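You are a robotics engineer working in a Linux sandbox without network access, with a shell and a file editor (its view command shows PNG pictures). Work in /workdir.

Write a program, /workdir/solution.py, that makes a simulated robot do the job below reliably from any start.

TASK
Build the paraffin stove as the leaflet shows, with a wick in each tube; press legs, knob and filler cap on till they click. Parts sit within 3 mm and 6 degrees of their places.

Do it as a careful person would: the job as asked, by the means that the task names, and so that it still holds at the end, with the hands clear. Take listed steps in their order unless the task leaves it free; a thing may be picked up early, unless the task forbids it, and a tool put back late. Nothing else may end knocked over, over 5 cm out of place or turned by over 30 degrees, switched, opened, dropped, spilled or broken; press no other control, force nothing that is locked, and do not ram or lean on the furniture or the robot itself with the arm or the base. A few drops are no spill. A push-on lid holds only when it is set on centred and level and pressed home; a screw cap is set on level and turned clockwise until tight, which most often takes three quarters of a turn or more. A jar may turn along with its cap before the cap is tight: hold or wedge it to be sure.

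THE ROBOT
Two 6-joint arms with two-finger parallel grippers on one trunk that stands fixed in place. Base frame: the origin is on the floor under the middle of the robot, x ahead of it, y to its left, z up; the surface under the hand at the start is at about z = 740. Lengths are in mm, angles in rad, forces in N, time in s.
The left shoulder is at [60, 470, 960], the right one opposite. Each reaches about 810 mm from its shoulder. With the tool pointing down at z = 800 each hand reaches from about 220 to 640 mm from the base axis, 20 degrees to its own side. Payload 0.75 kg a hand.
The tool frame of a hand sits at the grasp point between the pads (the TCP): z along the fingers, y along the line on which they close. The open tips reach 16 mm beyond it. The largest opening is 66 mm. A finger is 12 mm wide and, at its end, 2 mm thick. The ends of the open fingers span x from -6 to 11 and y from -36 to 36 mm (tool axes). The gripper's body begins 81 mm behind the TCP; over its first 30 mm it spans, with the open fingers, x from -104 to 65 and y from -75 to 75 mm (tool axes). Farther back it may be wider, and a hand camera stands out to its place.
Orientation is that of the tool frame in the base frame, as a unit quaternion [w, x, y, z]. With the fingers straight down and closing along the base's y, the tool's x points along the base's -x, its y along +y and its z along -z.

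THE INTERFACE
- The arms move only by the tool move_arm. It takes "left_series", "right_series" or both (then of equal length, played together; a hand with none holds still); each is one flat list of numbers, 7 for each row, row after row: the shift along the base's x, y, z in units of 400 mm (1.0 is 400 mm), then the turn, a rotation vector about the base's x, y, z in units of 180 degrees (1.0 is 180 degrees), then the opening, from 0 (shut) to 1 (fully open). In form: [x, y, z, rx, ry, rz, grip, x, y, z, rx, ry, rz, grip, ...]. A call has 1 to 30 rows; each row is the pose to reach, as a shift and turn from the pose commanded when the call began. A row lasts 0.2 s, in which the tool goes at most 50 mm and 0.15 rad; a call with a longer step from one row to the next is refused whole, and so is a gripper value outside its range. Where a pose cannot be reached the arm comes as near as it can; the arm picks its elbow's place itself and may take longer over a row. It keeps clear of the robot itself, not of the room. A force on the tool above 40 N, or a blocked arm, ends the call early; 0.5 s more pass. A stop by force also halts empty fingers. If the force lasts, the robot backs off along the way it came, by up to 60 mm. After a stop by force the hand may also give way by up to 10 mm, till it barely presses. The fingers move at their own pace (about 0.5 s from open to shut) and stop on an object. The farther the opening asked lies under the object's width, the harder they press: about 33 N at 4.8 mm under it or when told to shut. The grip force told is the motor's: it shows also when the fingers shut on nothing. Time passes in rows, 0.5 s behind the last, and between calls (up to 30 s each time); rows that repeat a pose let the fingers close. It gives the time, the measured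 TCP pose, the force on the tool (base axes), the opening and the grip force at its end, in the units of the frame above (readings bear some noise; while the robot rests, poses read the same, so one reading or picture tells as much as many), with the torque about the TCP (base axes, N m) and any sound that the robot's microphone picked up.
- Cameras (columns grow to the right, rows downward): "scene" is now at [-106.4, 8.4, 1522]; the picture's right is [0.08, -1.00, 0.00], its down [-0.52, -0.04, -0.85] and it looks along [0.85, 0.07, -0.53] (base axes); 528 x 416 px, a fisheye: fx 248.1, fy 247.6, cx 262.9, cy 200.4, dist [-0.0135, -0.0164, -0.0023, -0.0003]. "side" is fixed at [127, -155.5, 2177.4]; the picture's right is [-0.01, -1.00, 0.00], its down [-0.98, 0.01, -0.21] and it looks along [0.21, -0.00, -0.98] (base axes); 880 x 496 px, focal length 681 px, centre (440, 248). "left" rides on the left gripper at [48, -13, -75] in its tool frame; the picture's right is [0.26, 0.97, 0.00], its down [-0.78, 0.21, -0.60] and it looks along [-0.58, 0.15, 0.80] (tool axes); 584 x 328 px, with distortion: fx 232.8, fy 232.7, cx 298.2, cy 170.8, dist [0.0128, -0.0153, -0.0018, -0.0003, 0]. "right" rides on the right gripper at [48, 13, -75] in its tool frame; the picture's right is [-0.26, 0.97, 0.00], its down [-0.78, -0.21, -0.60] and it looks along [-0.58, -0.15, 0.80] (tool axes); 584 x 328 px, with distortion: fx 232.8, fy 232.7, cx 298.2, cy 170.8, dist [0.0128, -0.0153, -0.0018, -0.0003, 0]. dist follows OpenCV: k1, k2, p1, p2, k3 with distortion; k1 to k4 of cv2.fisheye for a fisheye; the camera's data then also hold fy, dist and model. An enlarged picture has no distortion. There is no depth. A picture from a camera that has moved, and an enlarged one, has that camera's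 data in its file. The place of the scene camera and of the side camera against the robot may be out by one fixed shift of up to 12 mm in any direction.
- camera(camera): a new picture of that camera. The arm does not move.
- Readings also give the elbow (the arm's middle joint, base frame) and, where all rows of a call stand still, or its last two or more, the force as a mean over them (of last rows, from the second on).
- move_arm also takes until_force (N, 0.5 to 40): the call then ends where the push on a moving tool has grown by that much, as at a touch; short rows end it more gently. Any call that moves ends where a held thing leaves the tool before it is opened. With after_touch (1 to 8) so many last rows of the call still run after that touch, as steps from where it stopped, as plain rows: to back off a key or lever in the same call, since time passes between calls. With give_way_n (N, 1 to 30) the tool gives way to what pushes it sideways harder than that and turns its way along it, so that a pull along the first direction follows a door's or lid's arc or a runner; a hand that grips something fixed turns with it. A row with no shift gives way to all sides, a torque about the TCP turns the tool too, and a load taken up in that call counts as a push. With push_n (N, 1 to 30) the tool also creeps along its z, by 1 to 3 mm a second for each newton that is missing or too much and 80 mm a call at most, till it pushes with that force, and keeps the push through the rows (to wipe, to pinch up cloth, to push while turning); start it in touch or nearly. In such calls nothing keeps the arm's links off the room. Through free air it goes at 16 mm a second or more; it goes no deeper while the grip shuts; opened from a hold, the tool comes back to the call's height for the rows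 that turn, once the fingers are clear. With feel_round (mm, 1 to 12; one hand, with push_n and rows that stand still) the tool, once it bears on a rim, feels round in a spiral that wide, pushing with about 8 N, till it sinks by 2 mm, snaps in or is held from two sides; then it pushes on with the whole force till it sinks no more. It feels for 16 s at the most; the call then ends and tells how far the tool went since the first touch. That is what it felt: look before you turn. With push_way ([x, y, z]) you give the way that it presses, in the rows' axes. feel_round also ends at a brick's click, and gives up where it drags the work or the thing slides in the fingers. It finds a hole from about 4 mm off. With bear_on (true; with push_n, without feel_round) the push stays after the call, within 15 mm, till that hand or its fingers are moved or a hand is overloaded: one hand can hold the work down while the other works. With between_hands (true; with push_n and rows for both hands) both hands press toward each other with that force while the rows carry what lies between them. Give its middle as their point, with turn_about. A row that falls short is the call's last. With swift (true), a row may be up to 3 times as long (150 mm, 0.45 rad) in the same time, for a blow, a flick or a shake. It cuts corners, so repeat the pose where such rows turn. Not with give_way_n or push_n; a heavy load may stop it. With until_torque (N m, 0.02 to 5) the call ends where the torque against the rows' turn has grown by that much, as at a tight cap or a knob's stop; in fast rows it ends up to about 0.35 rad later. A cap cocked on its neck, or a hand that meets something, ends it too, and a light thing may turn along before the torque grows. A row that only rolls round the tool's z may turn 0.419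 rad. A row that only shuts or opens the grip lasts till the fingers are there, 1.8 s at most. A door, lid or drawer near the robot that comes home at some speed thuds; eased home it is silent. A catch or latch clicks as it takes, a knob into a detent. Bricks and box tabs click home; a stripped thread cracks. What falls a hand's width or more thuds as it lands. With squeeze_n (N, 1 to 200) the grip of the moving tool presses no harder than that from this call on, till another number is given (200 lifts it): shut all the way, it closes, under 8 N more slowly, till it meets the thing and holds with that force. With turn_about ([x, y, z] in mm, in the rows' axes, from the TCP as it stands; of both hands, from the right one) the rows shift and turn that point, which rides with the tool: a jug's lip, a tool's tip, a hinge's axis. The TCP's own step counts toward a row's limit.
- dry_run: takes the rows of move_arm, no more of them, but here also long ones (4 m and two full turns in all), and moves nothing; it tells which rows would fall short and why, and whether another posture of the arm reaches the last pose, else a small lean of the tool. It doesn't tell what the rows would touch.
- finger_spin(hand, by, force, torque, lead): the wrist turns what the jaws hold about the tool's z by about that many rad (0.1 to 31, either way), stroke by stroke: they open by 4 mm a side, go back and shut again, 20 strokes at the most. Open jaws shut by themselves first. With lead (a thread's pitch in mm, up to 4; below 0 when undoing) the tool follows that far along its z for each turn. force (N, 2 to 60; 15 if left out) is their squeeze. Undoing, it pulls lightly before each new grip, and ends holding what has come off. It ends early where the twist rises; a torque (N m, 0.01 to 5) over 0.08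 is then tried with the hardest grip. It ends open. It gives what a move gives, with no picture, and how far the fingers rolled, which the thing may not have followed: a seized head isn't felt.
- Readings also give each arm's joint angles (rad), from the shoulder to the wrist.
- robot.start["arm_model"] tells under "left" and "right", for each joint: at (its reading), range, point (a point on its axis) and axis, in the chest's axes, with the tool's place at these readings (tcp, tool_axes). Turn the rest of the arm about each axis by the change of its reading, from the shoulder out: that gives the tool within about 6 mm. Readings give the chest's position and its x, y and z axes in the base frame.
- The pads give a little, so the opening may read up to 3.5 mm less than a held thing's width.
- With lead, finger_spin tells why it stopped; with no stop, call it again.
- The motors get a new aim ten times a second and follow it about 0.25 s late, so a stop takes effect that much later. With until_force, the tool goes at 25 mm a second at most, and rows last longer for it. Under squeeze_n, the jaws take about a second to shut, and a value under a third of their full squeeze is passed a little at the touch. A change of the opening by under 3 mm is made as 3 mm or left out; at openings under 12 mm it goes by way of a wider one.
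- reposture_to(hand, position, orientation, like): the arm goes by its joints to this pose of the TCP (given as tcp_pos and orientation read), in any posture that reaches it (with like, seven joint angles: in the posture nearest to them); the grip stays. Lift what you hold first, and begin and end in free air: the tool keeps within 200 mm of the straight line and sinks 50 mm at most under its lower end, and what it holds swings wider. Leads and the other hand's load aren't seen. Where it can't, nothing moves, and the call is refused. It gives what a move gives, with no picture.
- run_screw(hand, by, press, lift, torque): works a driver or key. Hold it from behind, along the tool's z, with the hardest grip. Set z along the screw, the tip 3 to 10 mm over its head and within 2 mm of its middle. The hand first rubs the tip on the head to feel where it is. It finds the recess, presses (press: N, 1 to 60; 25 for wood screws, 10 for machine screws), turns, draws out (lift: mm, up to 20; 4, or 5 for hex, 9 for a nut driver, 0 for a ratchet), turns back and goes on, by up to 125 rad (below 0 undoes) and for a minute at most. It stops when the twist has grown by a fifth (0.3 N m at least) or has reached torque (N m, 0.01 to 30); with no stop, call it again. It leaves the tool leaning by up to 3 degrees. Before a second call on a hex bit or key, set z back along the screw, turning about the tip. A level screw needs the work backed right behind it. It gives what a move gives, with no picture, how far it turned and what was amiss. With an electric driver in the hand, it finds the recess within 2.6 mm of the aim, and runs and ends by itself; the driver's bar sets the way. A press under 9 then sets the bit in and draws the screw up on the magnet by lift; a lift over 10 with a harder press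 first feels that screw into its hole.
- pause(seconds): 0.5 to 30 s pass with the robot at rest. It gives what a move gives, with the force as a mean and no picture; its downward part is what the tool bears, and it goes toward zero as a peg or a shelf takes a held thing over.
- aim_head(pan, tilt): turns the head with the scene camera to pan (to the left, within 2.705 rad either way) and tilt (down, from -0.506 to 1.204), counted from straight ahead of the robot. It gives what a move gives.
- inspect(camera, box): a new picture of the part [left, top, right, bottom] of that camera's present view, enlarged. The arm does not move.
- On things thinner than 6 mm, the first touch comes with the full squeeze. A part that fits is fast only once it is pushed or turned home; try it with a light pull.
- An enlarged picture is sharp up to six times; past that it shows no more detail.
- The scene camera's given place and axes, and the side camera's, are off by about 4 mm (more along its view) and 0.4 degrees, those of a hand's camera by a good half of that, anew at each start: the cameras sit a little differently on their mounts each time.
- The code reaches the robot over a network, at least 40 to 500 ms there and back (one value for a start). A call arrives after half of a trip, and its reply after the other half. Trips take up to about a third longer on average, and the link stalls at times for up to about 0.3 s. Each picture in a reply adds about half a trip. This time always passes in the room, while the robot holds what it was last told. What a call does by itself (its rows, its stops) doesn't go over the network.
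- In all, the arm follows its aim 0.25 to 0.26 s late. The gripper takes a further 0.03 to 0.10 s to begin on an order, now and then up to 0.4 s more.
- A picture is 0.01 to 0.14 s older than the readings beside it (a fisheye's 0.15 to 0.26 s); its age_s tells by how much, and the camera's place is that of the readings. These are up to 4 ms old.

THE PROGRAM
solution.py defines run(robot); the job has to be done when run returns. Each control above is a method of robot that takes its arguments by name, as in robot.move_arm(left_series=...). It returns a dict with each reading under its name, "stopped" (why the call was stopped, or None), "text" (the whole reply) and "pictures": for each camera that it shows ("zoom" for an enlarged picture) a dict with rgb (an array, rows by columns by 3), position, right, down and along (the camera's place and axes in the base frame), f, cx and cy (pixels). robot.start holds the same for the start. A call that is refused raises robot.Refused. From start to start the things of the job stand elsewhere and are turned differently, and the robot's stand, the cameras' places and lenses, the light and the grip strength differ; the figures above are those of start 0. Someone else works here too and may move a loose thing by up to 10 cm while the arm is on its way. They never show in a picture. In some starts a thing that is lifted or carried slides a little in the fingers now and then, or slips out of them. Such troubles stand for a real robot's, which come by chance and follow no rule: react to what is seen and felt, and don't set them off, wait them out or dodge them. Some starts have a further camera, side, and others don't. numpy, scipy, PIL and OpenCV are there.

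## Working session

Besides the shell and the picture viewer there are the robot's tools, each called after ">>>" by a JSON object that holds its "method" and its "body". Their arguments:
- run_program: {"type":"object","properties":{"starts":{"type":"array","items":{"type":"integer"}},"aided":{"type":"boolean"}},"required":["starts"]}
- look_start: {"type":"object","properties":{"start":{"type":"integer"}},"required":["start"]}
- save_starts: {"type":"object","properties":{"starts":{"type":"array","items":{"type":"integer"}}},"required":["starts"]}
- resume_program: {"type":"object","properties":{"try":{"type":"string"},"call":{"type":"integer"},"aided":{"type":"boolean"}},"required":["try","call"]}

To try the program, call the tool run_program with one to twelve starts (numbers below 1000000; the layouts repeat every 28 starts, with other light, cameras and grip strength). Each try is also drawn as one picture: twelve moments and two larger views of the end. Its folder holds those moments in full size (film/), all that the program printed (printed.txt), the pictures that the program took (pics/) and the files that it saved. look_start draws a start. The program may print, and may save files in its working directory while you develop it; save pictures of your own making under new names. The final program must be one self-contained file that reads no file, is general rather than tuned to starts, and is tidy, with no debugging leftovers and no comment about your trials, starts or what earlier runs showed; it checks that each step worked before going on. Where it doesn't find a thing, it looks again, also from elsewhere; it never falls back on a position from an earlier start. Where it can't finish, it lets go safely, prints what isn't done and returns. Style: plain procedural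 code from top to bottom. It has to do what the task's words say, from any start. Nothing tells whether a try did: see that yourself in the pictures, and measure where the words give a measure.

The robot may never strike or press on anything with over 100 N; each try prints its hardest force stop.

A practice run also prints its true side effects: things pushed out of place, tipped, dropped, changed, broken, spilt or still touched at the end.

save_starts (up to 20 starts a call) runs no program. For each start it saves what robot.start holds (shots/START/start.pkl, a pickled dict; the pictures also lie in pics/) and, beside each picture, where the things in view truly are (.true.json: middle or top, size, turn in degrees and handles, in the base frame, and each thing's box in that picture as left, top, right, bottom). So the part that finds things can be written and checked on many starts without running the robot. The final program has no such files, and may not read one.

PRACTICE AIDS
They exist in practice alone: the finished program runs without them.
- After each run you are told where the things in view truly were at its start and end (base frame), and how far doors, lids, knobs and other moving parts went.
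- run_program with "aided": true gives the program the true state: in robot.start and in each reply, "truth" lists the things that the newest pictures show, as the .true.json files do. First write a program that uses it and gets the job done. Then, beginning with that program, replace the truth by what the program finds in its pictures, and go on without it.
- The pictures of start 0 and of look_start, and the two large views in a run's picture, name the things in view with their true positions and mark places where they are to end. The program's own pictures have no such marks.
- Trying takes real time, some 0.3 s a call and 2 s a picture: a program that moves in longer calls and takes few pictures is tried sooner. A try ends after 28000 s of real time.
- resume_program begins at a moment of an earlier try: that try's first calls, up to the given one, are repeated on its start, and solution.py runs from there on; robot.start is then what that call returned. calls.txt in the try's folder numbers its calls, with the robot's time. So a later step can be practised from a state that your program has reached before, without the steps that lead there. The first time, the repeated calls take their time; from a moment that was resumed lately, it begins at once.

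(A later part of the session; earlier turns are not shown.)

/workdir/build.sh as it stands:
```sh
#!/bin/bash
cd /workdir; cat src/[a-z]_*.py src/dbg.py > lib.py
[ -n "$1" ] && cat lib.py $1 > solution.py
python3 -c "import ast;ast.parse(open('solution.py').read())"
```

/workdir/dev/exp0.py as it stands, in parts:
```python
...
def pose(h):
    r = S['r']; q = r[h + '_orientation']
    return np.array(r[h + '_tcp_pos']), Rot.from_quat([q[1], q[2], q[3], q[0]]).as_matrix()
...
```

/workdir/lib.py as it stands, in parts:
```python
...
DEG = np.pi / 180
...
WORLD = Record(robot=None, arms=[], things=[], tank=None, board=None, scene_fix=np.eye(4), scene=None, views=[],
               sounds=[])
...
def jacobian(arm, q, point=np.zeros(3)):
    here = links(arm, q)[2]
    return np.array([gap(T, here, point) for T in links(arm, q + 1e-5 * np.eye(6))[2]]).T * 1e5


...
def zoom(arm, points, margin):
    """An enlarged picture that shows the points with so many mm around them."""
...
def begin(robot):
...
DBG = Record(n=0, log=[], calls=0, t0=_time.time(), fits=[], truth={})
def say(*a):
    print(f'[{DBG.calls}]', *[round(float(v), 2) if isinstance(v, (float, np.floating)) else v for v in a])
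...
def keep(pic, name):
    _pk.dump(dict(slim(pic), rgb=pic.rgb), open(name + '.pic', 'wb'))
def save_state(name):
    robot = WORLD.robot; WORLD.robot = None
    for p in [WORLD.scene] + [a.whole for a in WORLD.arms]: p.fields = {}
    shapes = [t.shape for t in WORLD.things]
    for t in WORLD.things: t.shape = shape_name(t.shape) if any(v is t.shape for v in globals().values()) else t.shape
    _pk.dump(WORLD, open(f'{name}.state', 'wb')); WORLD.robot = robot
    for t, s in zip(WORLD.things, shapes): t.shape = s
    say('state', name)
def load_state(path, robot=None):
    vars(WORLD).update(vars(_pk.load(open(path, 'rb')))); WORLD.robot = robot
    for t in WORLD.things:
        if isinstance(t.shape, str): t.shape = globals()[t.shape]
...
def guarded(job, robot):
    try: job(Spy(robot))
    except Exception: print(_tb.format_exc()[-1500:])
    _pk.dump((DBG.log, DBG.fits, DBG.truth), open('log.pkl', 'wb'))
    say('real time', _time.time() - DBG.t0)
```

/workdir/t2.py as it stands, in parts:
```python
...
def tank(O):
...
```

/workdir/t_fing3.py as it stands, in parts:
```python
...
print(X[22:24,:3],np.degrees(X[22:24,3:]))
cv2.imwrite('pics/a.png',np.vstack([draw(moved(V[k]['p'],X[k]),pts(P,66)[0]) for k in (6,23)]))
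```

```bash
cd /workdir; ./build.sh; cat > t6.py <<'E'
from lib import *
import pickle
load_state('runs/010_start11/cal.state')
arm=WORLD.arms[0]
rec=pickle.load(open('runs/011_start11/rec.pkl','rb'))
D=[];Tq=[]
for tag,aim,q,r in rec:
    J=jacobian(arm,q); J[:3]/=1000
    w=np.r_[r['left_wrist_force'],r['left_ft_torque']]
    D.append(aim-q);Tq.append(J.T@w)
    if tag.startswith('wait'): print(tag,(aim-q)*1e3,J.T@w)
D=np.array(D);Tq=np.array(Tq)
m=np.array([t[0].startswith('wait') for t in rec])
for j in range(6):
  for mm in (m,~m):
    A=np.c_[D[mm,j],np.ones(mm.sum())]; x=np.linalg.lstsq(A,Tq[mm,j],rcond=None)[0]; print(j,x,np.std(A@x-Tq[mm,j]))
print(arm.offset/DEG, WORLD.arms[1].offset/DEG)
E
python3 t6.py; cat runs/010_start11/printed.txt | cut -c1-200 | sed -n 1,70p
```

```text
wait1 [ 0.82 -3.33 -3.85 11.94  3.02 -7.02] [ 0.35 -2.44 -1.99  0.02 -0.64 -0.1 ]
wait2 [ 0.43 -4.47 -5.68 11.52  3.25 -7.49] [-0.32 -1.77 -1.4  -0.05 -0.47 -0.05]
wait4 [-0.07 -6.3  -7.05 11.86  3.47 -7.23] [ 0.4  -1.68 -0.93  0.07 -0.16 -0.02]
wait8 [-0.88 -8.06 -9.18 11.48  3.41 -7.32] [ 0.21 -0.44  0.01  0.01  0.12 -0.02]
wait16 [ -1.5  -11.68  -9.14  11.42   3.44  -7.64] [ 0.28 -0.21  0.32 -0.02  0.3  -0.05]
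wait1 [ -1.   -46.04  -9.77  -3.86  -9.07  -1.96] [ 0.38  2.32  0.31 -0.   -0.06 -0.04]
wait2 [ -0.45 -44.34  -8.58  -4.06  -8.37  -1.97] [ 0.43  2.18  0.23 -0.01 -0.11 -0.07]
wait4 [ -0.25 -41.93  -5.53  -0.71  -7.66  -1.64] [-0.    3.26  1.64  0.02  0.38  0.06]
wait8 [  0.21 -38.34  -3.58  -1.06  -7.57  -0.19] [-0.17  1.51 -0.12 -0.   -0.3   0.03]
wait16 [  0.56 -32.72  -2.79  -0.79  -7.29   0.08] [-0.08  1.16 -0.12  0.05 -0.28  0.06]
wait1 [ 1.63 -4.66 -4.47  1.13 -1.15  1.03] [-0.31 -2.69 -2.41  0.04 -0.83 -0.01]
wait2 [ 1.01 -4.89 -6.7   2.87 -0.17  0.9 ] [-0.3  -2.45 -1.87  0.01 -0.58 -0.02]
wait4 [ 0.39 -5.74 -9.15  2.8   1.24  0.8 ] [ 0.4  -1.77 -1.1   0.12 -0.23  0.01]
wait8 [ -0.19  -8.01 -10.38   2.73   1.33   0.86] [-0.99 -1.   -0.15 -0.11  0.1   0.03]
wait16 [ -0.44 -11.22 -10.43   2.76   1.28   0.76] [-0.01 -0.31  0.21 -0.06  0.21 -0.06]
wait1 [ -1.68 -46.05 -12.85   9.94  -5.96  -9.  ] [0.04 3.52 2.42 0.03 0.96 0.05]
wait2 [ -2.11 -44.33 -10.24   9.85  -5.73  -9.15] [0.28 2.82 1.36 0.02 0.46 0.01]
wait4 [ -2.04 -42.23  -7.39   9.77  -5.35  -9.16] [-0.55  2.5   0.7  -0.05  0.03  0.04]
wait8 [ -1.83 -38.47  -5.64   9.84  -3.84  -9.22] [ 0.13  1.44 -0.05  0.04 -0.25  0.01]
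wait16 [ -1.99 -33.11  -3.85  10.24  -3.84  -8.97] [-0.42  0.79 -0.39  0.01 -0.38  0.05]
0 [-25.86  -0.02] 0.3705019955452272
0 [-78.2   -0.06] 0.43531901445741134
1 [-111.02   -2.3 ] 0.5726102721005182
1 [-140.54   -2.84] 0.8006155422092331
2 [-225.44   -1.81] 1.0108759197879655
2 [-275.21   -2.21] 1.4284434208004033
3 [0.18 0.01] 0.04899637047738132
3 [-1.56 -0.02] 0.05368208383356106
4 [-21.04  -0.13] 0.4013972401003432
4 [-116.12   -0.28] 0.6766848538264981
5 [ 0.2 -0. ] 0.04631363195690961
5 [-2.25 -0.03] 0.043244895997939084
[-0.52  1.47 -0.19  2.74  2.54 -0.61] [ 0.08  0.24 -0.22  1.08  1.79 -0.65]
[0]   fit1 OPEN_FINGERS [0] sc 0.81 n 118 [ 2.46  0.57 -2.68] [ 0.06 -0.02 -0.12]
[0]   fit2 OPEN_FINGERS [0] sc 0.82 n 124 [-0.82 -2.4   1.62] [-0.01 -0.02 -0.05]
[8]   fit3 TANK [8] sc 0.48 n 559 [ 6.7  -1.25 -7.8 ] [0.06 0.3  4.62]
[8]   fit4 TANK [8] sc 0.64 n 538 [  8.95  -1.95 -10.28] [-0.13  0.14 13.42]
[8]   fit5 TANK [8] sc 0.70 n 540 [ 5.21 -1.24 -5.83] [-0.18  0.    0.46]
[8]   fit6 TANK [8] sc 0.49 n 529 [ 5.46 -1.31 -6.09] [-0.12  0.15  3.06]
[8]   fit7 TANK [8] sc 0.49 n 527 [ 6.6  -1.04 -7.57] [-0.01  0.32 -0.82]
[8] tank [493.54 -17.57 746.17]
[11]   fit8 TANK [11] sc 0.72 n 295 [ 1.96 -9.05 17.03] [-2.9  -0.37  1.73]
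[15]   fit9 TANK [15] sc 0.69 n 304 [-11.32   0.63   6.1 ] [-0.57 -0.7  -0.15]
[20]   fit10 TANK [20] sc 0.70 n 306 [-0.67  3.73  1.37] [0.7  0.65 0.3 ]
[27]   fit11 TANK [27] sc 0.74 n 411 [ 0.66 -1.91  6.88] [-1.4  -0.04 -0.16]
[34]   fit12 TANK [34] sc 0.73 n 457 [-0.44  1.4   1.19] [-0.17  0.08  0.08]
[38]   fit13 TANK [38] sc 0.74 n 481 [-0.13  0.21  0.68] [-0.11 -0.19  0.1 ]
[44]   fit14 TANK [44] sc 0.75 n 423 [0.48 0.03 2.23] [-0.5  -0.17  0.01]
[49] STOPPED reposture_to stopped (left hand): the force on the tool passed its limit at 40 N (the readings are from after the stop); the commanded pose is now the measured one
[52]   fit15 TANK [52] sc 0.76 n 473 [0.08 0.43 0.42] [-0.03 -0.2   0.09]
[58]   fit16 TANK [58] sc 0.75 n 443 [0.42 0.33 0.41] [ 0.02 -0.23  0.07]
[60] left off [ 0.14  1.48 -0.19  2.74  2.54 -0.61] base [ 1.01 -0.56 -0.75 -0.81 -0.81  0.03] mount [ 0.11  0.35 -0.7 ]
[63]   fit17 TANK [63] sc 0.63 n 314 [ 2.81 -6.    1.23] [-0.92 -1.27 -2.19]
[69]   fit18 TANK [69] sc 0.62 n 305 [ -2.98  -4.13 -13.02] [-0.7   2.27  0.96]
[76]   fit19 TANK [76] sc 0.62 n 333 [-6.38 -0.47 -4.38] [-0.36 -0.21 -0.09]
[82]   fit20 TANK [82] sc 0.68 n 507 [0.17 3.53 3.79] [ 0.54 -0.81  0.37]
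[87]   fit21 TANK [87] sc 0.71 n 448 [0.37 0.73 1.41] [-0.1  -0.36 -0.02]
[93]   fit22 TANK [93] sc 0.60 n 450 [2.07 1.07 2.83] [ 1.28 -0.17 -0.41]
[99]   fit23 TANK [99] sc 0.67 n 514 [-0.15 -0.74  0.18] [-0.07 -0.06  0.08]
[104]   fit24 TANK [104] sc 0.72 n 430 [-0.38 -0.3   0.5 ] [-0.08 -0.18 -0.08]
[110]   fit25 TANK [110] sc 0.65 n 479 [-0.17  0.15 -0.31] [0.05 0.   0.12]
[112] right off [ 0.08  0.24 -0.22  1.08  1.79 -0.65] base [ 1.79 -1.77  0.73  0.38  0.05  0.02] mount [-0.08 -0.13  0.28]
[112] misfit [9.16 6.01 4.26 1.85 1.4  1.21 4.51 1.63 1.78 5.11 7.96 7.7  2.14 2.96 4.61 1.46 2.42 0.92] [476.57 -16.36 752.3 ]
[112] state cal
[117] [0. 0. 0.] [0.79 0.66 4.05] [-1.04 -0.54  5.18] [0.48 0.41 5.32] later [ 0.66  0.48  4.08 -0.27 -0.25  0.08]
[121] [  0   0 -30] [ 0.87 -1.01 -0.09] [ 0.17 -0.39 -0.32] [-0.55 -0.94 -0.23] later [-0.19 -0.93 -0.37 -0.01 -0.08  0.17]
[124] [  0   0 -10] [-0.29 -0.11 -1.  ] [ 0.19  0.41 -0.12] later [-0.21  0.51 -0.8   0.13  0.06  0.53]
[128] [-1.2  0.5  0.7] [0.01 0.89 1.42] [0.96 1.28 1.39] [-0.26  1.07 -0.73] later [ 0.49  1.59 -1.16  0.27  0.09  0.24]
[132] [ 0.   0.7 -0.2] [0.31 0.33 1.46] [-1.06 -2.85 -1.19] [-0.39  0.46  1.1 ] later [-0.67  0.41  0.41 -0.01 -0.18  0.19]
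[136] [ 0  0 40] [1.35 0.01 0.1 ] [ 0.77  1.46 -1.71] [-0.62  0.22 -1.61] later [-0.7   0.22 -2.09  0.15  0.24 -0.09]
[140] [0. 0. 0.] [-0.5  -1.05  1.79] [1.44 0.45 1.24] [-0.82 -0.74 -1.32] later [-0.46  0.16 -2.35 -0.05  0.3  -0.18]
[144] [  0   0 -30] [-0.8  -0.49 -1.39] [ 1.3  -0.01  1.92] [0.12 0.75 0.1 ] later [ 0.19  0.76 -0.16  0.1   0.21  0.21]
[148] [  0   0 -10] [0.38 1.   0.  ] [ 0.39 -0.04 -0.45] [-0.84 -0.5  -0.64] later [-0.52  0.15 -1.33  0.19  0.25  0.26]
[152] [-0.1 -0.5 -0. ] [-0.31  0.68 -2.02] [-0.05  0.36 -1.27] [ 1.37 -0.21  2.05] later [ 1.39  0.08  1.46 -0.18  0.05  0.27]
[156] [-1.8 -0.7  1.2] [0.81 0.16 1.05] [ 0.01 -0.74  0.66] [-0.67 -0.47 -0.8 ] later [-0.61 -0.   -1.74  0.19  0.01 -0.16]
[160] [ 0  0 40] [0.02 0.05 0.65] [ 0.28  0.57 -1.54] [1.48 1.22 0.03] later [ 1.31  0.98 -0.73  0.15 -0.06  0.44]
[160] [  0.34   0.     3.63   0.    -2.52 -24.46   5.86  17.41  -2.26  -5.33   4.83   4.58  -2.82   0.72  -8.84   1.86  -1.36  -2.07   5.8   -1.31   5.07   0.   -12.3    0.  ]
[166] [0. 0. 0.] [ 1.1  -1.13  2.9 ] [-1.13  0.4   1.43] [ 0.79 -0.48  1.7 ] later [ 1.01 -0.5   1.69  0.01 -0.41  0.04]
[170] [  0   0 -30] [0.83 1.9  2.98] [-0.4  -0.84  1.46] [-0.35 -0.04  1.91] later [-0.01  0.27  2.13  0.07 -0.17 -0.02]
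[174] [  0   0 -10] [ 0.62  0.81 -0.34] [-0.75  0.9   2.03] [ 0.26  0.04 -0.33] later [-0.11 -0.12 -1.04  0.03  0.09 -0.12]
[178] [ 3.1 -2.7  1. ] [-0.04 -0.87 -0.41] [-0.55  0.86  0.36] [-0.21 -0.24 -0.88] later [-0.43 -0.28 -1.3   0.01  0.19 -0.14]
[182] [-1.   0.3 -0.9] [ 1.74 -0.27  1.55] [ 0.07 -0.77 -1.34] [ 0.24 -0.25  0.13] later [-0.08 -0.34 -0.64 -0.09  0.17 -0.05]
[186] [ 0  0 40] [-0.02  1.47 -0.07] [-0.84 -0.82  0.32] [-1.45 -0.42  0.25] later [-1.28 -0.68 -0.68 -0.07  0.09  0.19]
[190] [0. 0. 0.] [-0.91 -0.65  0.22] [0.67 0.09 0.38] [ 0.42 -0.17 -0.1 ] later [-0.3  -0.23 -0.81 -0.1   0.1  -0.08]
[194] [  0   0 -30] [-0.58 -0.12 -0.18] [-0.56  0.42 -0.  ] [-0.91  0.32 -0.62] later [-0.53  0.07 -0.92  0.    0.21  0.08]
[198] [  0   0 -10] [1.36 0.81 1.14] [ 0.82 -0.02  0.21] [-0.85 -1.06 -3.08] later [-0.64 -0.54 -2.34 -0.43  0.4   0.02]
[202] [-2.8 -3.  -0. ] [ 0.43 -0.27 -0.69] [ 0.4  -0.04  0.49] [-0.64  0.49 -0.08] later [-0.65  0.39 -0.61 -0.16  0.21  0.16]
[206] [-2.4 -2.6 -0.9] [0.56 0.55 0.3 ] [0.45 0.52 0.18] [-0.18 -0.24  0.25] later [-0.36 -0.32 -0.24  0.03 -0.01 -0.03]
[210] [ 0  0 40] [ 0.78  0.08 -2.35] [-0.95  0.45  0.14] [ 0.24 -0.35  0.17] later [ 0.   -0.57 -0.46 -0.21 -0.15  0.04]
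[210] [ -0.59   0.     3.99   0.    -1.99 -21.59   2.58  16.93  -3.57  -5.75   4.84   4.95  -2.29   1.65   5.4    2.08  -2.88  -2.81   4.58   0.27   2.65   0.     9.87   0.  ]
[211] /workdir/runs/010_start11 True
[211] real time 286.23
```

View /workdir/start0/pics/000_side.png

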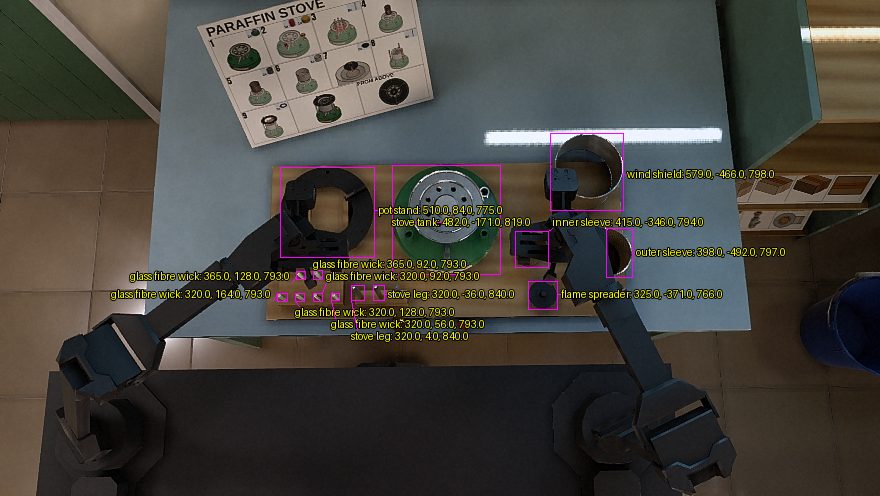

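```bash
cd /workdir; ls runs/005_start0 runs/005_start0/pics runs/009_start11 runs/008_start11 runs/004_start0 pics | head -150 | tr '\n' ' '; python3 -c "
import json;d=json.load(open('shots/0/pics/000_scene.true.json'));print(json.dumps(d)[:1500])"
```

```text
pics: a.png b.png m0.png m1.png  runs/004_start0: calls.txt film film.png leaf.png leaf1.png leaf2.png leaf3.png leaf4.png left.png pics printed.txt right.png sleaf.png sleft.png solution.py sright.png stank.png tank.png  runs/005_start0: calls.txt film film.png pics printed.txt solution.py survey.pkl  runs/005_start0/pics: 000_left.json 000_left.png 000_right.json 000_right.png 000_scene.json 000_scene.png 000_side.json 000_side.png 004_scene.json 004_scene.png 005_zoom.json 005_zoom.png 006_zoom.json 006_zoom.png 007_zoom.json 007_zoom.png 008_zoom.json 008_zoom.png 009_zoom.json 009_zoom.png 010_zoom.json 010_zoom.png 011_zoom.json 011_zoom.png  runs/008_start11: calls.txt film film.png left0.pkl left1.pkl left10.pkl left11.pkl left12.pkl left13.pkl left14.pkl left15.pkl left16.pkl left17.pkl left18.pkl left19.pkl left2.pkl left20.pkl left21.pkl left3.pkl left4.pkl left5.pkl left6.pkl left7.pkl left8.pkl left9.pkl log.pkl pics printed.txt right0.pkl right1.pkl right10.pkl right11.pkl right12.pkl right13.pkl right14.pkl right15.pkl right16.pkl right17.pkl right18.pkl right19.pkl right2.pkl right20.pkl right21.pkl right3.pkl right4.pkl right5.pkl right6.pkl right7.pkl right8.pkl right9.pkl scene.pkl scenez.pkl solution.py  runs/009_start11: calls.txt film film.png g0.pkl g1.pkl g2.pkl gc0.pkl gc1.pkl gc2.pkl log.pkl neck.pkl neck0.pkl neck1.pkl neck2.pkl neck3.pkl neck4.pkl own0.pkl own1.pkl own2.pkl pics pin.pkl pin0.pkl pin1.pkl pin2.pkl pin3.pkl pin4.pkl pin5.pkl pot.pkl pot0.pkl pot1.pkl pot2.pkl pot3.pkl printed.txt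 {"time_s": 0.0, "things": [{"name": "stove tank", "centre": [482.0, -171.0, 819.0], "size": [224.0, 230.0, 135.0], "yaw": -90.0, "tilt": 0, "foot_top_z": [752.0, 887.0], "box": [293, 250, 357, 314]}, {"name": "glass fibre wick", "centre": [320.0, 164.0, 793.0], "size": [8.0, 8.0, 83.0], "yaw": -90.0, "tilt": 0, "foot_top_z": [752.0, 835.0]}, {"name": "glass fibre wick", "centre": [320.0, 128.0, 793.0], "size": [8.0, 8.0, 83.0], "yaw": -90.0, "tilt": 0, "foot_top_z": [752.0, 835.0]}, {"name": "glass fibre wick", "centre": [320.0, 92.0, 793.0], "size": [8.0, 8.0, 83.0], "yaw": -90.0, "tilt": 0, "foot_top_z": [752.0, 835.0]}, {"name": "glass fibre wick", "centre": [320.0, 56.0, 793.0], "size": [8.0, 8.0, 83.0], "yaw": -90.0, "tilt": 0, "foot_top_z": [752.0, 835.0]}, {"name": "glass fibre wick", "centre": [365.0, 164.0, 793.0], "size": [8.0, 8.0, 83.0], "yaw": -90.0, "tilt": 0, "foot_top_z": [752.0, 835.0]}, {"name": "glass fibre wick", "centre": [365.0, 128.0, 793.0], "size": [8.0, 8.0, 83.0], "yaw": -90.0, "tilt": 0, "foot_top_z": [752.0, 835.0]}, {"name": "glass fibre wick", "centre": [365.0, 92.0, 793.0], "size": [8.0, 8.0, 83.0], "yaw": -90.0, "tilt": 0, "foot_top_z": [752.0, 835.0]}, {"name": "glass fibre wick", "centre": [365.0, 56.0, 793.0], "size": [8.0, 8.0, 83.0], "yaw": -90.0, "tilt": 0, "foot_top_z": [752.0, 835.0]}, {"name": "inner sleeve", "centre": [415.0, -346.0, 794.0], "size": [58.0, 58.0, 85.0], "yaw": -90.0, "tilt": 0, "foot_top_z": [752.0, 837.0], "box": [36
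```

```bash
cd /workdir; cat > dev/e3.py <<'E'
def job(robot):
    DBG.quiet = True
    s = begin(robot)
    say('tank', WORLD.tank.pose[:3, 3], s.score)
    x, y, z = WORLD.tank.pose[:3, 3]
    k = 0
    for x0, x1 in ((-270, -50), (-50, 240)):
        for y0, y1 in ((-510, -200), (-200, 110), (110, 420)):
            pic = zoom(None, [[x + a, y + b, z + h] for a in (x0, x1) for b in (y0, y1) for h in (0, 60)], 30)
            keep(pic, f'tile{k}'); k += 1
    save_state('s')
def run(robot): guarded(job, robot)
E
./build.sh dev/e3.py
```

```text
(no output)
```

>>> {"method": "run_program", "body": {"starts": [0,1,4,11,20,21,23,27], "aided": true}}

```text
start 0: the program ran to its end; ended at 11 s after 14 calls; force stops 0; side effects: none; picture: runs/012_start0/film.png
truly, at the start (base frame, mm): stove tank middle [482.0, -171.0, 819.0], turned -90.0 degrees; glass fibre wick middle [320.0, 164.0, 793.0], turned -90.0 degrees; glass fibre wick middle [320.0, 128.0, 793.0], turned -90.0 degrees; glass fibre wick middle [320.0, 92.0, 793.0], turned -90.0 degrees; glass fibre wick middle [320.0, 56.0, 793.0], turned -90.0 degrees; glass fibre wick middle [365.0, 164.0, 793.0], turned -90.0 degrees; glass fibre wick middle [365.0, 128.0, 793.0], turned -90.0 degrees; glass fibre wick middle [365.0, 92.0, 793.0], turned -90.0 degrees; glass fibre wick middle [365.0, 56.0, 793.0], turned -90.0 degrees; inner sleeve middle [415.0, -346.0, 794.0], turned -90.0 degrees; outer sleeve middle [398.0, -492.0, 797.0], turned 93.0 degrees; wind shield middle [579.0, -466.0, 798.0], turned 98.0 degrees; flame spreader middle [325.0, -371.0, 766.0], turned -90.0 degrees; pot stand middle [510.0, 84.0, 775.0], turned -90.0 degrees; stove leg middle [320.0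, 4.0, 840.0], turned -90.0 degrees; stove leg middle [320.0, -36.0, 840.0], turned -90.0 degrees
truly, at the end (base frame, mm): stove tank middle [482.0, -171.0, 819.0], turned -90.0 degrees; glass fibre wick middle [320.0, 164.0, 793.0], turned -90.0 degrees; glass fibre wick middle [320.0, 128.0, 793.0], turned -90.0 degrees; glass fibre wick middle [320.0, 92.0, 793.0], turned -90.0 degrees; glass fibre wick middle [320.0, 56.0, 793.0], turned -90.0 degrees; glass fibre wick middle [365.0, 164.0, 793.0], turned -90.0 degrees; glass fibre wick middle [365.0, 128.0, 793.0], turned -90.0 degrees; glass fibre wick middle [365.0, 92.0, 793.0], turned -90.0 degrees; glass fibre wick middle [365.0, 56.0, 793.0], turned -90.0 degrees; inner sleeve middle [415.0, -346.0, 794.0], turned -90.0 degrees; outer sleeve middle [398.0, -492.0, 797.0], turned 93.0 degrees; wind shield middle [579.0, -466.0, 798.0], turned 98.0 degrees; flame spreader middle [325.0, -371.0, 766.0], turned -90.0 degrees; pot stand middle [510.0, 84.0, 775.0], turned -90.0 degrees; stove leg middle [320.0, 4.0, 840.0], turned -90.0 degrees; stove leg middle [320.0, -36.0, 840.0], turned -90.0 degrees
[8] tank [ 494.36 -172.66  757.09] 0.72
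[14] state s
[14] real time 18.7

start 1: the program ran to its end; ended at 10 s after 14 calls; force stops 0; side effects: none; picture: runs/012_start1/film.png
truly, at the start (base frame, mm): stove tank middle [532.0, 6.0, 819.0], turned -91.0 degrees; glass fibre wick middle [376.0, 344.0, 793.0], turned -91.0 degrees; glass fibre wick middle [375.0, 308.0, 793.0], turned -91.0 degrees; glass fibre wick middle [375.0, 272.0, 793.0], turned -91.0 degrees; glass fibre wick middle [374.0, 236.0, 793.0], turned -91.0 degrees; glass fibre wick middle [421.0, 343.0, 793.0], turned -91.0 degrees; glass fibre wick middle [420.0, 307.0, 793.0], turned -91.0 degrees; glass fibre wick middle [420.0, 271.0, 793.0], turned -91.0 degrees; glass fibre wick middle [419.0, 235.0, 793.0], turned -91.0 degrees; inner sleeve middle [462.0, -168.0, 794.0], turned -91.0 degrees; outer sleeve middle [449.0, -334.0, 797.0], turned 7.0 degrees; wind shield middle [662.0, -252.0, 798.0], turned -28.0 degrees; flame spreader middle [372.0, -191.0, 766.0], turned -91.0 degrees; pot stand middle [565.0, 260.0, 775.0], turned -91.0 degrees; stove leg middle [373.0, 184.0, 840.0], turned -91.0 degrees; stove leg middle [373.0, 144.0, 840.0], turned -91.0 degrees
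truly, at the end (base frame, mm): stove tank middle [532.0, 6.0, 819.0], turned -91.0 degrees; glass fibre wick middle [376.0, 344.0, 793.0], turned -91.0 degrees; glass fibre wick middle [375.0, 308.0, 793.0], turned -91.0 degrees; glass fibre wick middle [375.0, 272.0, 793.0], turned -91.0 degrees; glass fibre wick middle [374.0, 236.0, 793.0], turned -91.0 degrees; glass fibre wick middle [421.0, 343.0, 793.0], turned -91.0 degrees; glass fibre wick middle [420.0, 307.0, 793.0], turned -91.0 degrees; glass fibre wick middle [420.0, 271.0, 793.0], turned -91.0 degrees; glass fibre wick middle [419.0, 235.0, 793.0], turned -91.0 degrees; inner sleeve middle [462.0, -168.0, 794.0], turned -91.0 degrees; outer sleeve middle [449.0, -334.0, 797.0], turned 7.0 degrees; wind shield middle [662.0, -252.0, 798.0], turned -28.0 degrees; flame spreader middle [372.0, -191.0, 766.0], turned -91.0 degrees; pot stand middle [565.0, 260.0, 775.0], turned -91.0 degrees; stove leg middle [373.0, 184.0, 840.0], turned -91.0 degrees; stove leg middle [373.0, 144.0, 840.0], turned -91.0 degrees
[8] tank [531.09  -6.28 750.13] 0.68
[14] state s
[14] real time 18.12

start 4: the program ran to its end; ended at 14 s after 14 calls; force stops 0; side effects: none; picture: runs/012_start4/film.png
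truly, at the start (base frame, mm): stove tank middle [486.0, -56.0, 819.0], turned -92.0 degrees; glass fibre wick middle [333.0, 283.0, 793.0], turned -92.0 degrees; glass fibre wick middle [332.0, 247.0, 793.0], turned -92.0 degrees; glass fibre wick middle [331.0, 211.0, 793.0], turned -92.0 degrees; glass fibre wick middle [330.0, 175.0, 793.0], turned -92.0 degrees; glass fibre wick middle [378.0, 282.0, 793.0], turned -92.0 degrees; glass fibre wick middle [377.0, 246.0, 793.0], turned -92.0 degrees; glass fibre wick middle [376.0, 210.0, 793.0], turned -92.0 degrees; glass fibre wick middle [375.0, 174.0, 793.0], turned -92.0 degrees; inner sleeve middle [414.0, -229.0, 794.0], turned -92.0 degrees; outer sleeve middle [353.0, -445.0, 795.0], turned 115.0 degrees; wind shield middle [572.0, -293.0, 798.0], turned 42.0 degrees; flame spreader middle [323.0, -252.0, 766.0], turned -92.0 degrees; pot stand middle [521.0, 198.0, 775.0], turned -92.0 degrees; stove leg middle [329.0, 123.0, 840.0], turned -92.0 degrees; stove leg middle [328.0, 83.0, 840.0], turned -92.0 degrees
truly, at the end (base frame, mm): stove tank middle [486.0, -56.0, 819.0], turned -92.0 degrees; glass fibre wick middle [333.0, 283.0, 793.0], turned -92.0 degrees; glass fibre wick middle [332.0, 247.0, 793.0], turned -92.0 degrees; glass fibre wick middle [331.0, 211.0, 793.0], turned -92.0 degrees; glass fibre wick middle [330.0, 175.0, 793.0], turned -92.0 degrees; glass fibre wick middle [378.0, 282.0, 793.0], turned -92.0 degrees; glass fibre wick middle [377.0, 246.0, 793.0], turned -92.0 degrees; glass fibre wick middle [376.0, 210.0, 793.0], turned -92.0 degrees; glass fibre wick middle [375.0, 174.0, 793.0], turned -92.0 degrees; inner sleeve middle [414.0, -229.0, 794.0], turned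 -92.0 degrees; outer sleeve middle [353.0, -445.0, 795.0], turned 115.0 degrees; wind shield middle [572.0, -293.0, 798.0], turned 42.0 degrees; flame spreader middle [323.0, -252.0, 766.0], turned -92.0 degrees; pot stand middle [521.0, 198.0, 775.0], turned -92.0 degrees; stove leg middle [329.0, 123.0, 840.0], turned -92.0 degrees; stove leg middle [328.0, 83.0, 840.0], turned -92.0 degrees
[8] tank [489.54 -65.25 749.33] 0.68
[14] state s
[14] real time 21.55

start 11: the program ran to its end; ended at 13 s after 14 calls; force stops 0; side effects: none; picture: runs/012_start11/film.png
truly, at the start (base frame, mm): stove tank middle [480.0, -20.0, 819.0], turned -90.0 degrees; glass fibre wick middle [318.0, 315.0, 793.0], turned -90.0 degrees; glass fibre wick middle [318.0, 279.0, 793.0], turned -90.0 degrees; glass fibre wick middle [318.0, 243.0, 793.0], turned -90.0 degrees; glass fibre wick middle [318.0, 207.0, 793.0], turned -90.0 degrees; glass fibre wick middle [363.0, 315.0, 793.0], turned -90.0 degrees; glass fibre wick middle [363.0, 279.0, 793.0], turned -90.0 degrees; glass fibre wick middle [363.0, 243.0, 793.0], turned -90.0 degrees; glass fibre wick middle [363.0, 207.0, 793.0], turned -90.0 degrees; inner sleeve middle [413.0, -195.0, 794.0], turned -90.0 degrees; outer sleeve middle [323.0, -374.0, 797.0], turned -140.0 degrees; wind shield middle [582.0, -323.0, 798.0], turned -105.0 degrees; flame spreader middle [310.0, -219.0, 766.0], turned -168.0 degrees; pot stand middle [508.0, 235.0, 775.0], turned -90.0 degrees; stove leg middle [318.0, 155.0, 840.0], turned -90.0 degrees; stove leg middle [318.0, 115.0, 840.0], turned -90.0 degrees
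truly, at the end (base frame, mm): stove tank middle [480.0, -20.0, 819.0], turned -90.0 degrees; glass fibre wick middle [318.0, 315.0, 793.0], turned -90.0 degrees; glass fibre wick middle [318.0, 279.0, 793.0], turned -90.0 degrees; glass fibre wick middle [318.0, 243.0, 793.0], turned -90.0 degrees; glass fibre wick middle [318.0, 207.0, 793.0], turned -90.0 degrees; glass fibre wick middle [363.0, 315.0, 793.0], turned -90.0 degrees; glass fibre wick middle [363.0, 279.0, 793.0], turned -90.0 degrees; glass fibre wick middle [363.0, 243.0, 793.0], turned -90.0 degrees; glass fibre wick middle [363.0, 207.0, 793.0], turned -90.0 degrees; inner sleeve middle [413.0, -195.0, 794.0], turned -90.0 degrees; outer sleeve middle [323.0, -374.0, 797.0], turned -140.0 degrees; wind shield middle [582.0, -323.0, 798.0], turned -105.0 degrees; flame spreader middle [310.0, -219.0, 766.0], turned -168.0 degrees; pot stand middle [508.0, 235.0, 775.0], turned -90.0 degrees; stove leg middle [318.0, 155.0, 840.0], turned -90.0 degrees; stove leg middle [318.0, 115.0, 840.0], turned -90.0 degrees
[8] tank [493.33 -17.54 746.08] 0.7
[14] state s
[14] real time 20.32

start 20: the program ran to its end; ended at 13 s after 14 calls; force stops 0; side effects: none; picture: runs/012_start20/film.png
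truly, at the start (base frame, mm): stove tank middle [530.0, -20.0, 819.0], turned -90.0 degrees; glass fibre wick middle [368.0, 315.0, 793.0], turned -90.0 degrees; glass fibre wick middle [368.0, 279.0, 793.0], turned -90.0 degrees; glass fibre wick middle [368.0, 243.0, 793.0], turned -90.0 degrees; glass fibre wick middle [368.0, 207.0, 793.0], turned -90.0 degrees; glass fibre wick middle [413.0, 315.0, 793.0], turned -90.0 degrees; glass fibre wick middle [413.0, 279.0, 793.0], turned -90.0 degrees; glass fibre wick middle [413.0, 243.0, 793.0], turned -90.0 degrees; glass fibre wick middle [413.0, 207.0, 793.0], turned -90.0 degrees; inner sleeve middle [331.0, 0.0, 794.0], turned 8.0 degrees; outer sleeve middle [476.0, -427.0, 793.0], turned 15.0 degrees; wind shield middle [657.0, -268.0, 798.0], turned -21.0 degrees; flame spreader middle [391.0, -222.0, 766.0], turned 0.0 degrees; pot stand middle [558.0, 235.0, 775.0], turned -90.0 degrees; stove leg middle [368.0, 155.0, 840.0], turned -90.0 degrees; stove leg middle [368.0, 115.0, 840.0], turned -90.0 degrees
truly, at the end (base frame, mm): stove tank middle [530.0, -20.0, 819.0], turned -90.0 degrees; glass fibre wick middle [368.0, 315.0, 793.0], turned -90.0 degrees; glass fibre wick middle [368.0, 279.0, 793.0], turned -90.0 degrees; glass fibre wick middle [368.0, 243.0, 793.0], turned -90.0 degrees; glass fibre wick middle [368.0, 207.0, 793.0], turned -90.0 degrees; glass fibre wick middle [413.0, 315.0, 793.0], turned -90.0 degrees; glass fibre wick middle [413.0, 279.0, 793.0], turned -90.0 degrees; glass fibre wick middle [413.0, 243.0, 793.0], turned -90.0 degrees; glass fibre wick middle [413.0, 207.0, 793.0], turned -90.0 degrees; inner sleeve middle [331.0, 0.0, 794.0], turned 8.0 degrees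; outer sleeve middle [476.0, -427.0, 793.0], turned 15.0 degrees; wind shield middle [657.0, -268.0, 798.0], turned -21.0 degrees; flame spreader middle [391.0, -222.0, 766.0], turned 0.0 degrees; pot stand middle [558.0, 235.0, 775.0], turned -90.0 degrees; stove leg middle [368.0, 155.0, 840.0], turned -90.0 degrees; stove leg middle [368.0, 115.0, 840.0], turned -90.0 degrees
[8] tank [542.1  -23.37 751.27] 0.69
[14] state s
[14] real time 20.25

start 21: the program ran to its end; ended at 9 s after 14 calls; force stops 0; side effects: none; picture: runs/012_start21/film.png
truly, at the start (base frame, mm): stove tank middle [489.0, 35.0, 819.0], turned -90.0 degrees; glass fibre wick middle [327.0, 370.0, 793.0], turned -90.0 degrees; glass fibre wick middle [327.0, 334.0, 793.0], turned -90.0 degrees; glass fibre wick middle [327.0, 298.0, 793.0], turned -90.0 degrees; glass fibre wick middle [327.0, 262.0, 793.0], turned -90.0 degrees; glass fibre wick middle [372.0, 370.0, 793.0], turned -90.0 degrees; glass fibre wick middle [372.0, 334.0, 793.0], turned -90.0 degrees; glass fibre wick middle [372.0, 298.0, 793.0], turned -90.0 degrees; inner sleeve middle [406.0, -156.0, 794.0], turned 158.0 degrees; outer sleeve middle [381.0, -314.0, 797.0], turned -173.0 degrees; wind shield middle [605.0, -206.0, 798.0], turned -148.0 degrees; flame spreader middle [278.0, -157.0, 763.0], turned -49.0 degrees; pot stand middle [517.0, 290.0, 775.0], turned -90.0 degrees; stove leg middle [327.0, 210.0, 840.0], turned -90.0 degrees; stove leg middle [327.0, 170.0, 840.0], turned -90.0 degrees; stove leg middle [327.0, 130.0, 840.0], turned -90.0 degrees
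truly, at the end (base frame, mm): stove tank middle [489.0, 35.0, 819.0], turned -90.0 degrees; glass fibre wick middle [327.0, 370.0, 793.0], turned -90.0 degrees; glass fibre wick middle [327.0, 334.0, 793.0], turned -90.0 degrees; glass fibre wick middle [327.0, 298.0, 793.0], turned -90.0 degrees; glass fibre wick middle [327.0, 262.0, 793.0], turned -90.0 degrees; glass fibre wick middle [372.0, 370.0, 793.0], turned -90.0 degrees; glass fibre wick middle [372.0, 334.0, 793.0], turned -90.0 degrees; glass fibre wick middle [372.0, 298.0, 793.0], turned -90.0 degrees; glass fibre wick middle [372.0, 262.0, 793.0], turned -90.0 degrees; inner sleeve middle [406.0, -156.0, 794.0], turned 158.0 degrees; outer sleeve middle [381.0, -314.0, 797.0], turned -173.0 degrees; wind shield middle [605.0, -206.0, 798.0], turned -148.0 degrees; flame spreader middle [278.0, -157.0, 763.0], turned -49.0 degrees; pot stand middle [517.0, 290.0, 775.0], turned -90.0 degrees; stove leg middle [327.0, 210.0, 840.0], turned -90.0 degrees; stove leg middle [327.0, 170.0, 840.0], turned -90.0 degrees
[8] tank [479.95  35.31 755.88] 0.68
[14] state s
[14] real time 17.3

start 23: the program ran to its end; ended at 11 s after 14 calls; force stops 0; side effects: none; picture: runs/012_start23/film.png
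truly, at the start (base frame, mm): stove tank middle [480.0, 28.0, 819.0], turned -92.0 degrees; glass fibre wick middle [330.0, 369.0, 793.0], turned -92.0 degrees; glass fibre wick middle [329.0, 333.0, 793.0], turned -92.0 degrees; glass fibre wick middle [327.0, 297.0, 793.0], turned -92.0 degrees; glass fibre wick middle [326.0, 261.0, 793.0], turned -92.0 degrees; glass fibre wick middle [375.0, 367.0, 793.0], turned -92.0 degrees; glass fibre wick middle [374.0, 331.0, 793.0], turned -92.0 degrees; glass fibre wick middle [372.0, 295.0, 793.0], turned -92.0 degrees; glass fibre wick middle [371.0, 260.0, 793.0], turned -92.0 degrees; inner sleeve middle [406.0, -144.0, 794.0], turned -92.0 degrees; outer sleeve middle [395.0, -337.0, 797.0], turned 180.0 degrees; wind shield middle [606.0, -213.0, 798.0], turned 108.0 degrees; flame spreader middle [316.0, -166.0, 766.0], turned -92.0 degrees; pot stand middle [517.0, 282.0, 775.0], turned -92.0 degrees; stove leg middle [324.0, 209.0, 840.0], turned -92.0 degrees; stove leg middle [323.0, 169.0, 840.0], turned -92.0 degrees
truly, at the end (base frame, mm): stove tank middle [480.0, 28.0, 819.0], turned -92.0 degrees; glass fibre wick middle [330.0, 369.0, 793.0], turned -92.0 degrees; glass fibre wick middle [329.0, 333.0, 793.0], turned -92.0 degrees; glass fibre wick middle [327.0, 297.0, 793.0], turned -92.0 degrees; glass fibre wick middle [326.0, 261.0, 793.0], turned -92.0 degrees; glass fibre wick middle [375.0, 367.0, 793.0], turned -92.0 degrees; glass fibre wick middle [374.0, 331.0, 793.0], turned -92.0 degrees; glass fibre wick middle [372.0, 295.0, 793.0], turned -92.0 degrees; glass fibre wick middle [371.0, 260.0, 793.0], turned -92.0 degrees; inner sleeve middle [406.0, -144.0, 794.0], turned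 -92.0 degrees; outer sleeve middle [395.0, -337.0, 797.0], turned 180.0 degrees; wind shield middle [606.0, -213.0, 798.0], turned 108.0 degrees; flame spreader middle [316.0, -166.0, 766.0], turned -92.0 degrees; pot stand middle [517.0, 282.0, 775.0], turned -92.0 degrees; stove leg middle [324.0, 209.0, 840.0], turned -92.0 degrees; stove leg middle [323.0, 169.0, 840.0], turned -92.0 degrees
[8] tank [482.96  37.63 759.11] 0.73
[14] state s
[14] real time 19.19

start 27: the program ran to its end; ended at 9 s after 14 calls; force stops 0; side effects: none; picture: runs/012_start27/film.png
truly, at the start (base frame, mm): stove tank middle [486.0, 44.0, 819.0], turned -91.0 degrees; glass fibre wick middle [332.0, 383.0, 793.0], turned -91.0 degrees; glass fibre wick middle [331.0, 347.0, 793.0], turned -91.0 degrees; glass fibre wick middle [330.0, 311.0, 793.0], turned -91.0 degrees; glass fibre wick middle [329.0, 275.0, 793.0], turned -91.0 degrees; glass fibre wick middle [377.0, 382.0, 793.0], turned -91.0 degrees; glass fibre wick middle [376.0, 346.0, 793.0], turned -91.0 degrees; glass fibre wick middle [375.0, 310.0, 793.0], turned -91.0 degrees; glass fibre wick middle [374.0, 274.0, 793.0], turned -91.0 degrees; inner sleeve middle [415.0, -129.0, 794.0], turned -91.0 degrees; outer sleeve middle [383.0, -317.0, 797.0], turned -176.0 degrees; wind shield middle [600.0, -212.0, 798.0], turned -61.0 degrees; flame spreader middle [325.0, -152.0, 766.0], turned -91.0 degrees; pot stand middle [520.0, 299.0, 775.0], turned -91.0 degrees; stove leg middle [328.0, 223.0, 840.0], turned -91.0 degrees; stove leg middle [327.0, 183.0, 840.0], turned -91.0 degrees
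truly, at the end (base frame, mm): stove tank middle [486.0, 44.0, 819.0], turned -91.0 degrees; glass fibre wick middle [332.0, 383.0, 793.0], turned -91.0 degrees; glass fibre wick middle [331.0, 347.0, 793.0], turned -91.0 degrees; glass fibre wick middle [330.0, 311.0, 793.0], turned -91.0 degrees; glass fibre wick middle [329.0, 275.0, 793.0], turned -91.0 degrees; glass fibre wick middle [377.0, 382.0, 793.0], turned -91.0 degrees; glass fibre wick middle [376.0, 346.0, 793.0], turned -91.0 degrees; glass fibre wick middle [375.0, 310.0, 793.0], turned -91.0 degrees; glass fibre wick middle [374.0, 274.0, 793.0], turned -91.0 degrees; inner sleeve middle [415.0, -129.0, 794.0], turned -91.0 degrees; outer sleeve middle [383.0, -317.0, 797.0], turned -176.0 degrees; wind shield middle [600.0, -212.0, 798.0], turned -61.0 degrees; flame spreader middle [325.0, -152.0, 766.0], turned -91.0 degrees; pot stand middle [520.0, 299.0, 775.0], turned -91.0 degrees; stove leg middle [328.0, 223.0, 840.0], turned -91.0 degrees; stove leg middle [327.0, 183.0, 840.0], turned -91.0 degrees
[8] tank [492.65  54.07 748.67] 0.68
[14] state s
[14] real time 17.83
```

```bash
cd /workdir; cat > pv.py <<'E'
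import sys,pickle,numpy as np,cv2
# pv.py ncols scale file...
nc=int(sys.argv[1]); sc=float(sys.argv[2]); ims=[]
for n in sys.argv[3:]:
    d=pickle.load(open(n,'rb')); im=d['rgb'][:,:,::-1]
    im=im[::-1,::-1] if d['arm'] else im
    im=cv2.resize((255*(im/255.)**0.7).astype(np.uint8),None,fx=sc,fy=sc,interpolation=cv2.INTER_AREA)
    cv2.putText(im,n.split('/')[-2][-7:]+' '+n.split('/')[-1][:-4],(5,15),0,0.5,(0,255,255),1); ims.append(im)
H=max(i.shape[0] for i in ims); W=max(i.shape[1] for i in ims)
ims=[cv2.copyMakeBorder(i,0,H-i.shape[0],0,W-i.shape[1],0) for i in ims]
while len(ims)%nc: ims.append(ims[0]*0)
cv2.imwrite('pics/a.png',np.vstack([np.hstack(ims[i:i+nc]) for i in range(0,len(ims),nc)])); print(H,W)
E
python3 pv.py 3 1 runs/012_start21/tile{5,4,3,2,1,0}.pic
```

```text
528 528
```

View /workdir/pics/a.png

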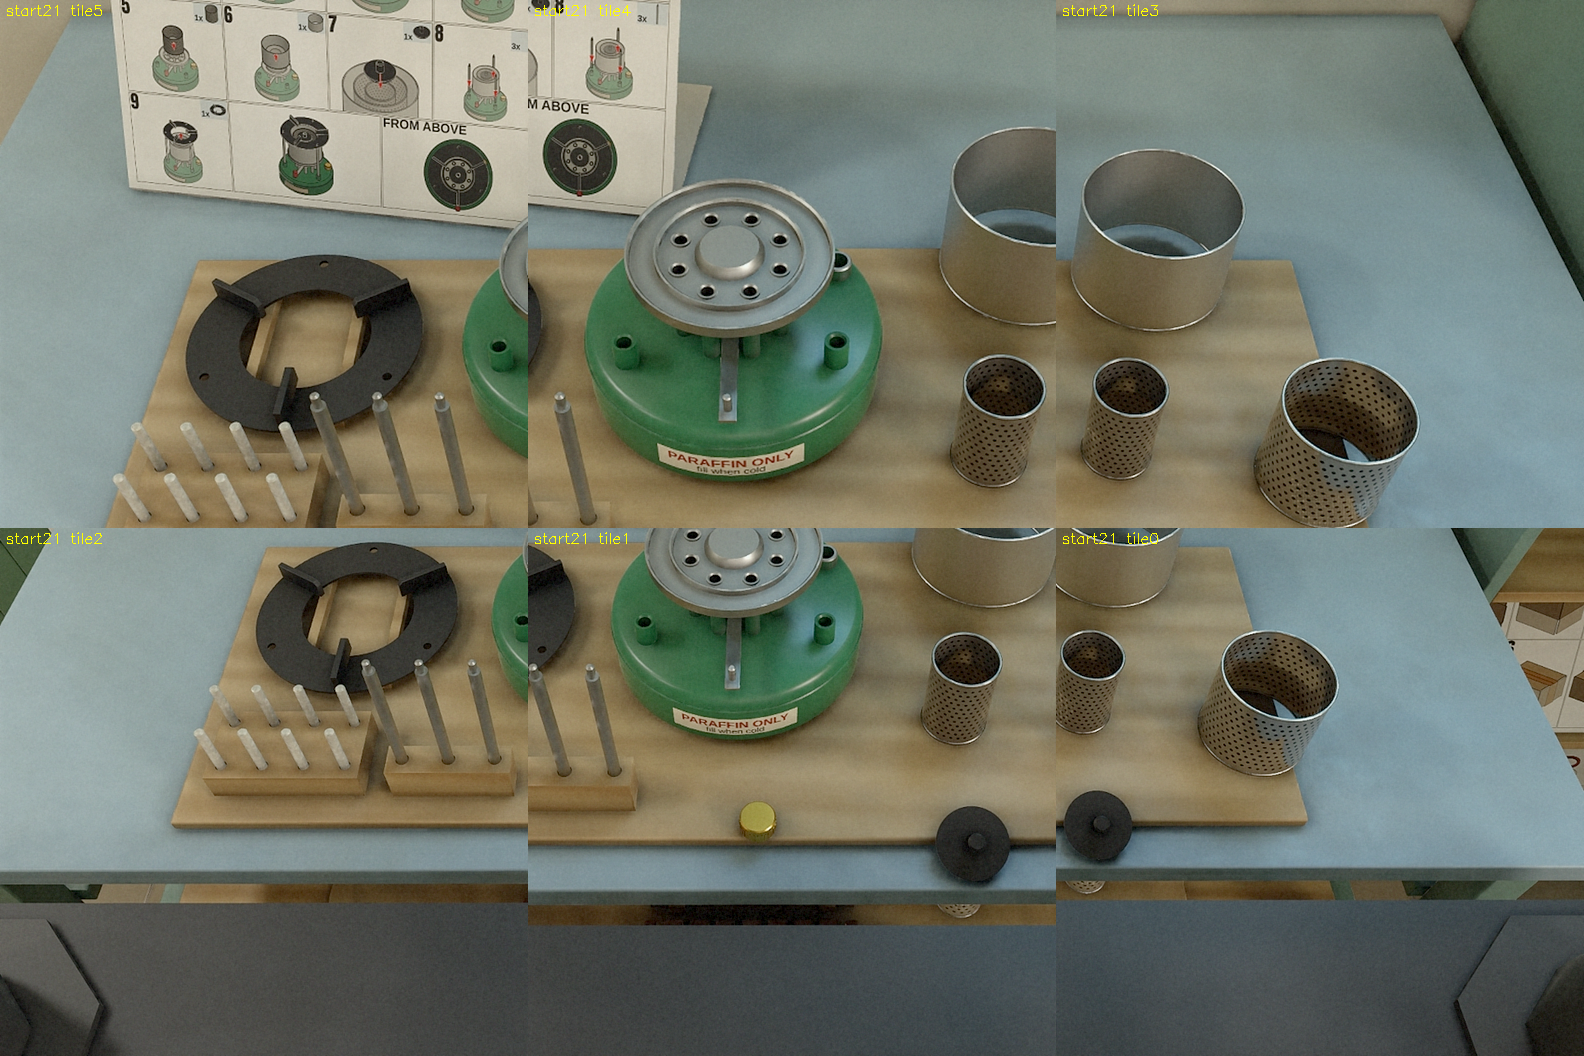

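```bash
cd /workdir; cat > t6.py <<'E'
import cv2,numpy as np,os,pickle
ims=[]
for s in (21,23,27,11):
    f=f'shots/{s}/pics/000_side.png'
    if os.path.exists(f):
        im=cv2.imread(f)[110:360,330:730]; ims.append(cv2.resize((255*(im/255.)**0.7).astype(np.uint8),None,fx=1.5,fy=1.5,interpolation=cv2.INTER_CUBIC))
    else: print(s,'no side')
for s in (23,27):
  for k in (0,3):
    im=pickle.load(open(f'runs/012_start{s}/tile{k}.pic','rb'))['rgb'][:,:,::-1]
    im=im[:375] if k==0 else im[-375:]
    ims.append(cv2.copyMakeBorder((255*(im/255.)**0.7).astype(np.uint8),0,0,0,72,0))
while len(ims)%2: ims.append(ims[0]*0)
cv2.imwrite('pics/a.png',np.vstack([np.hstack(ims[i:i+2]) for i in range(0,len(ims),2)]))
E
python3 t6.py
```

```text
(no output)
```

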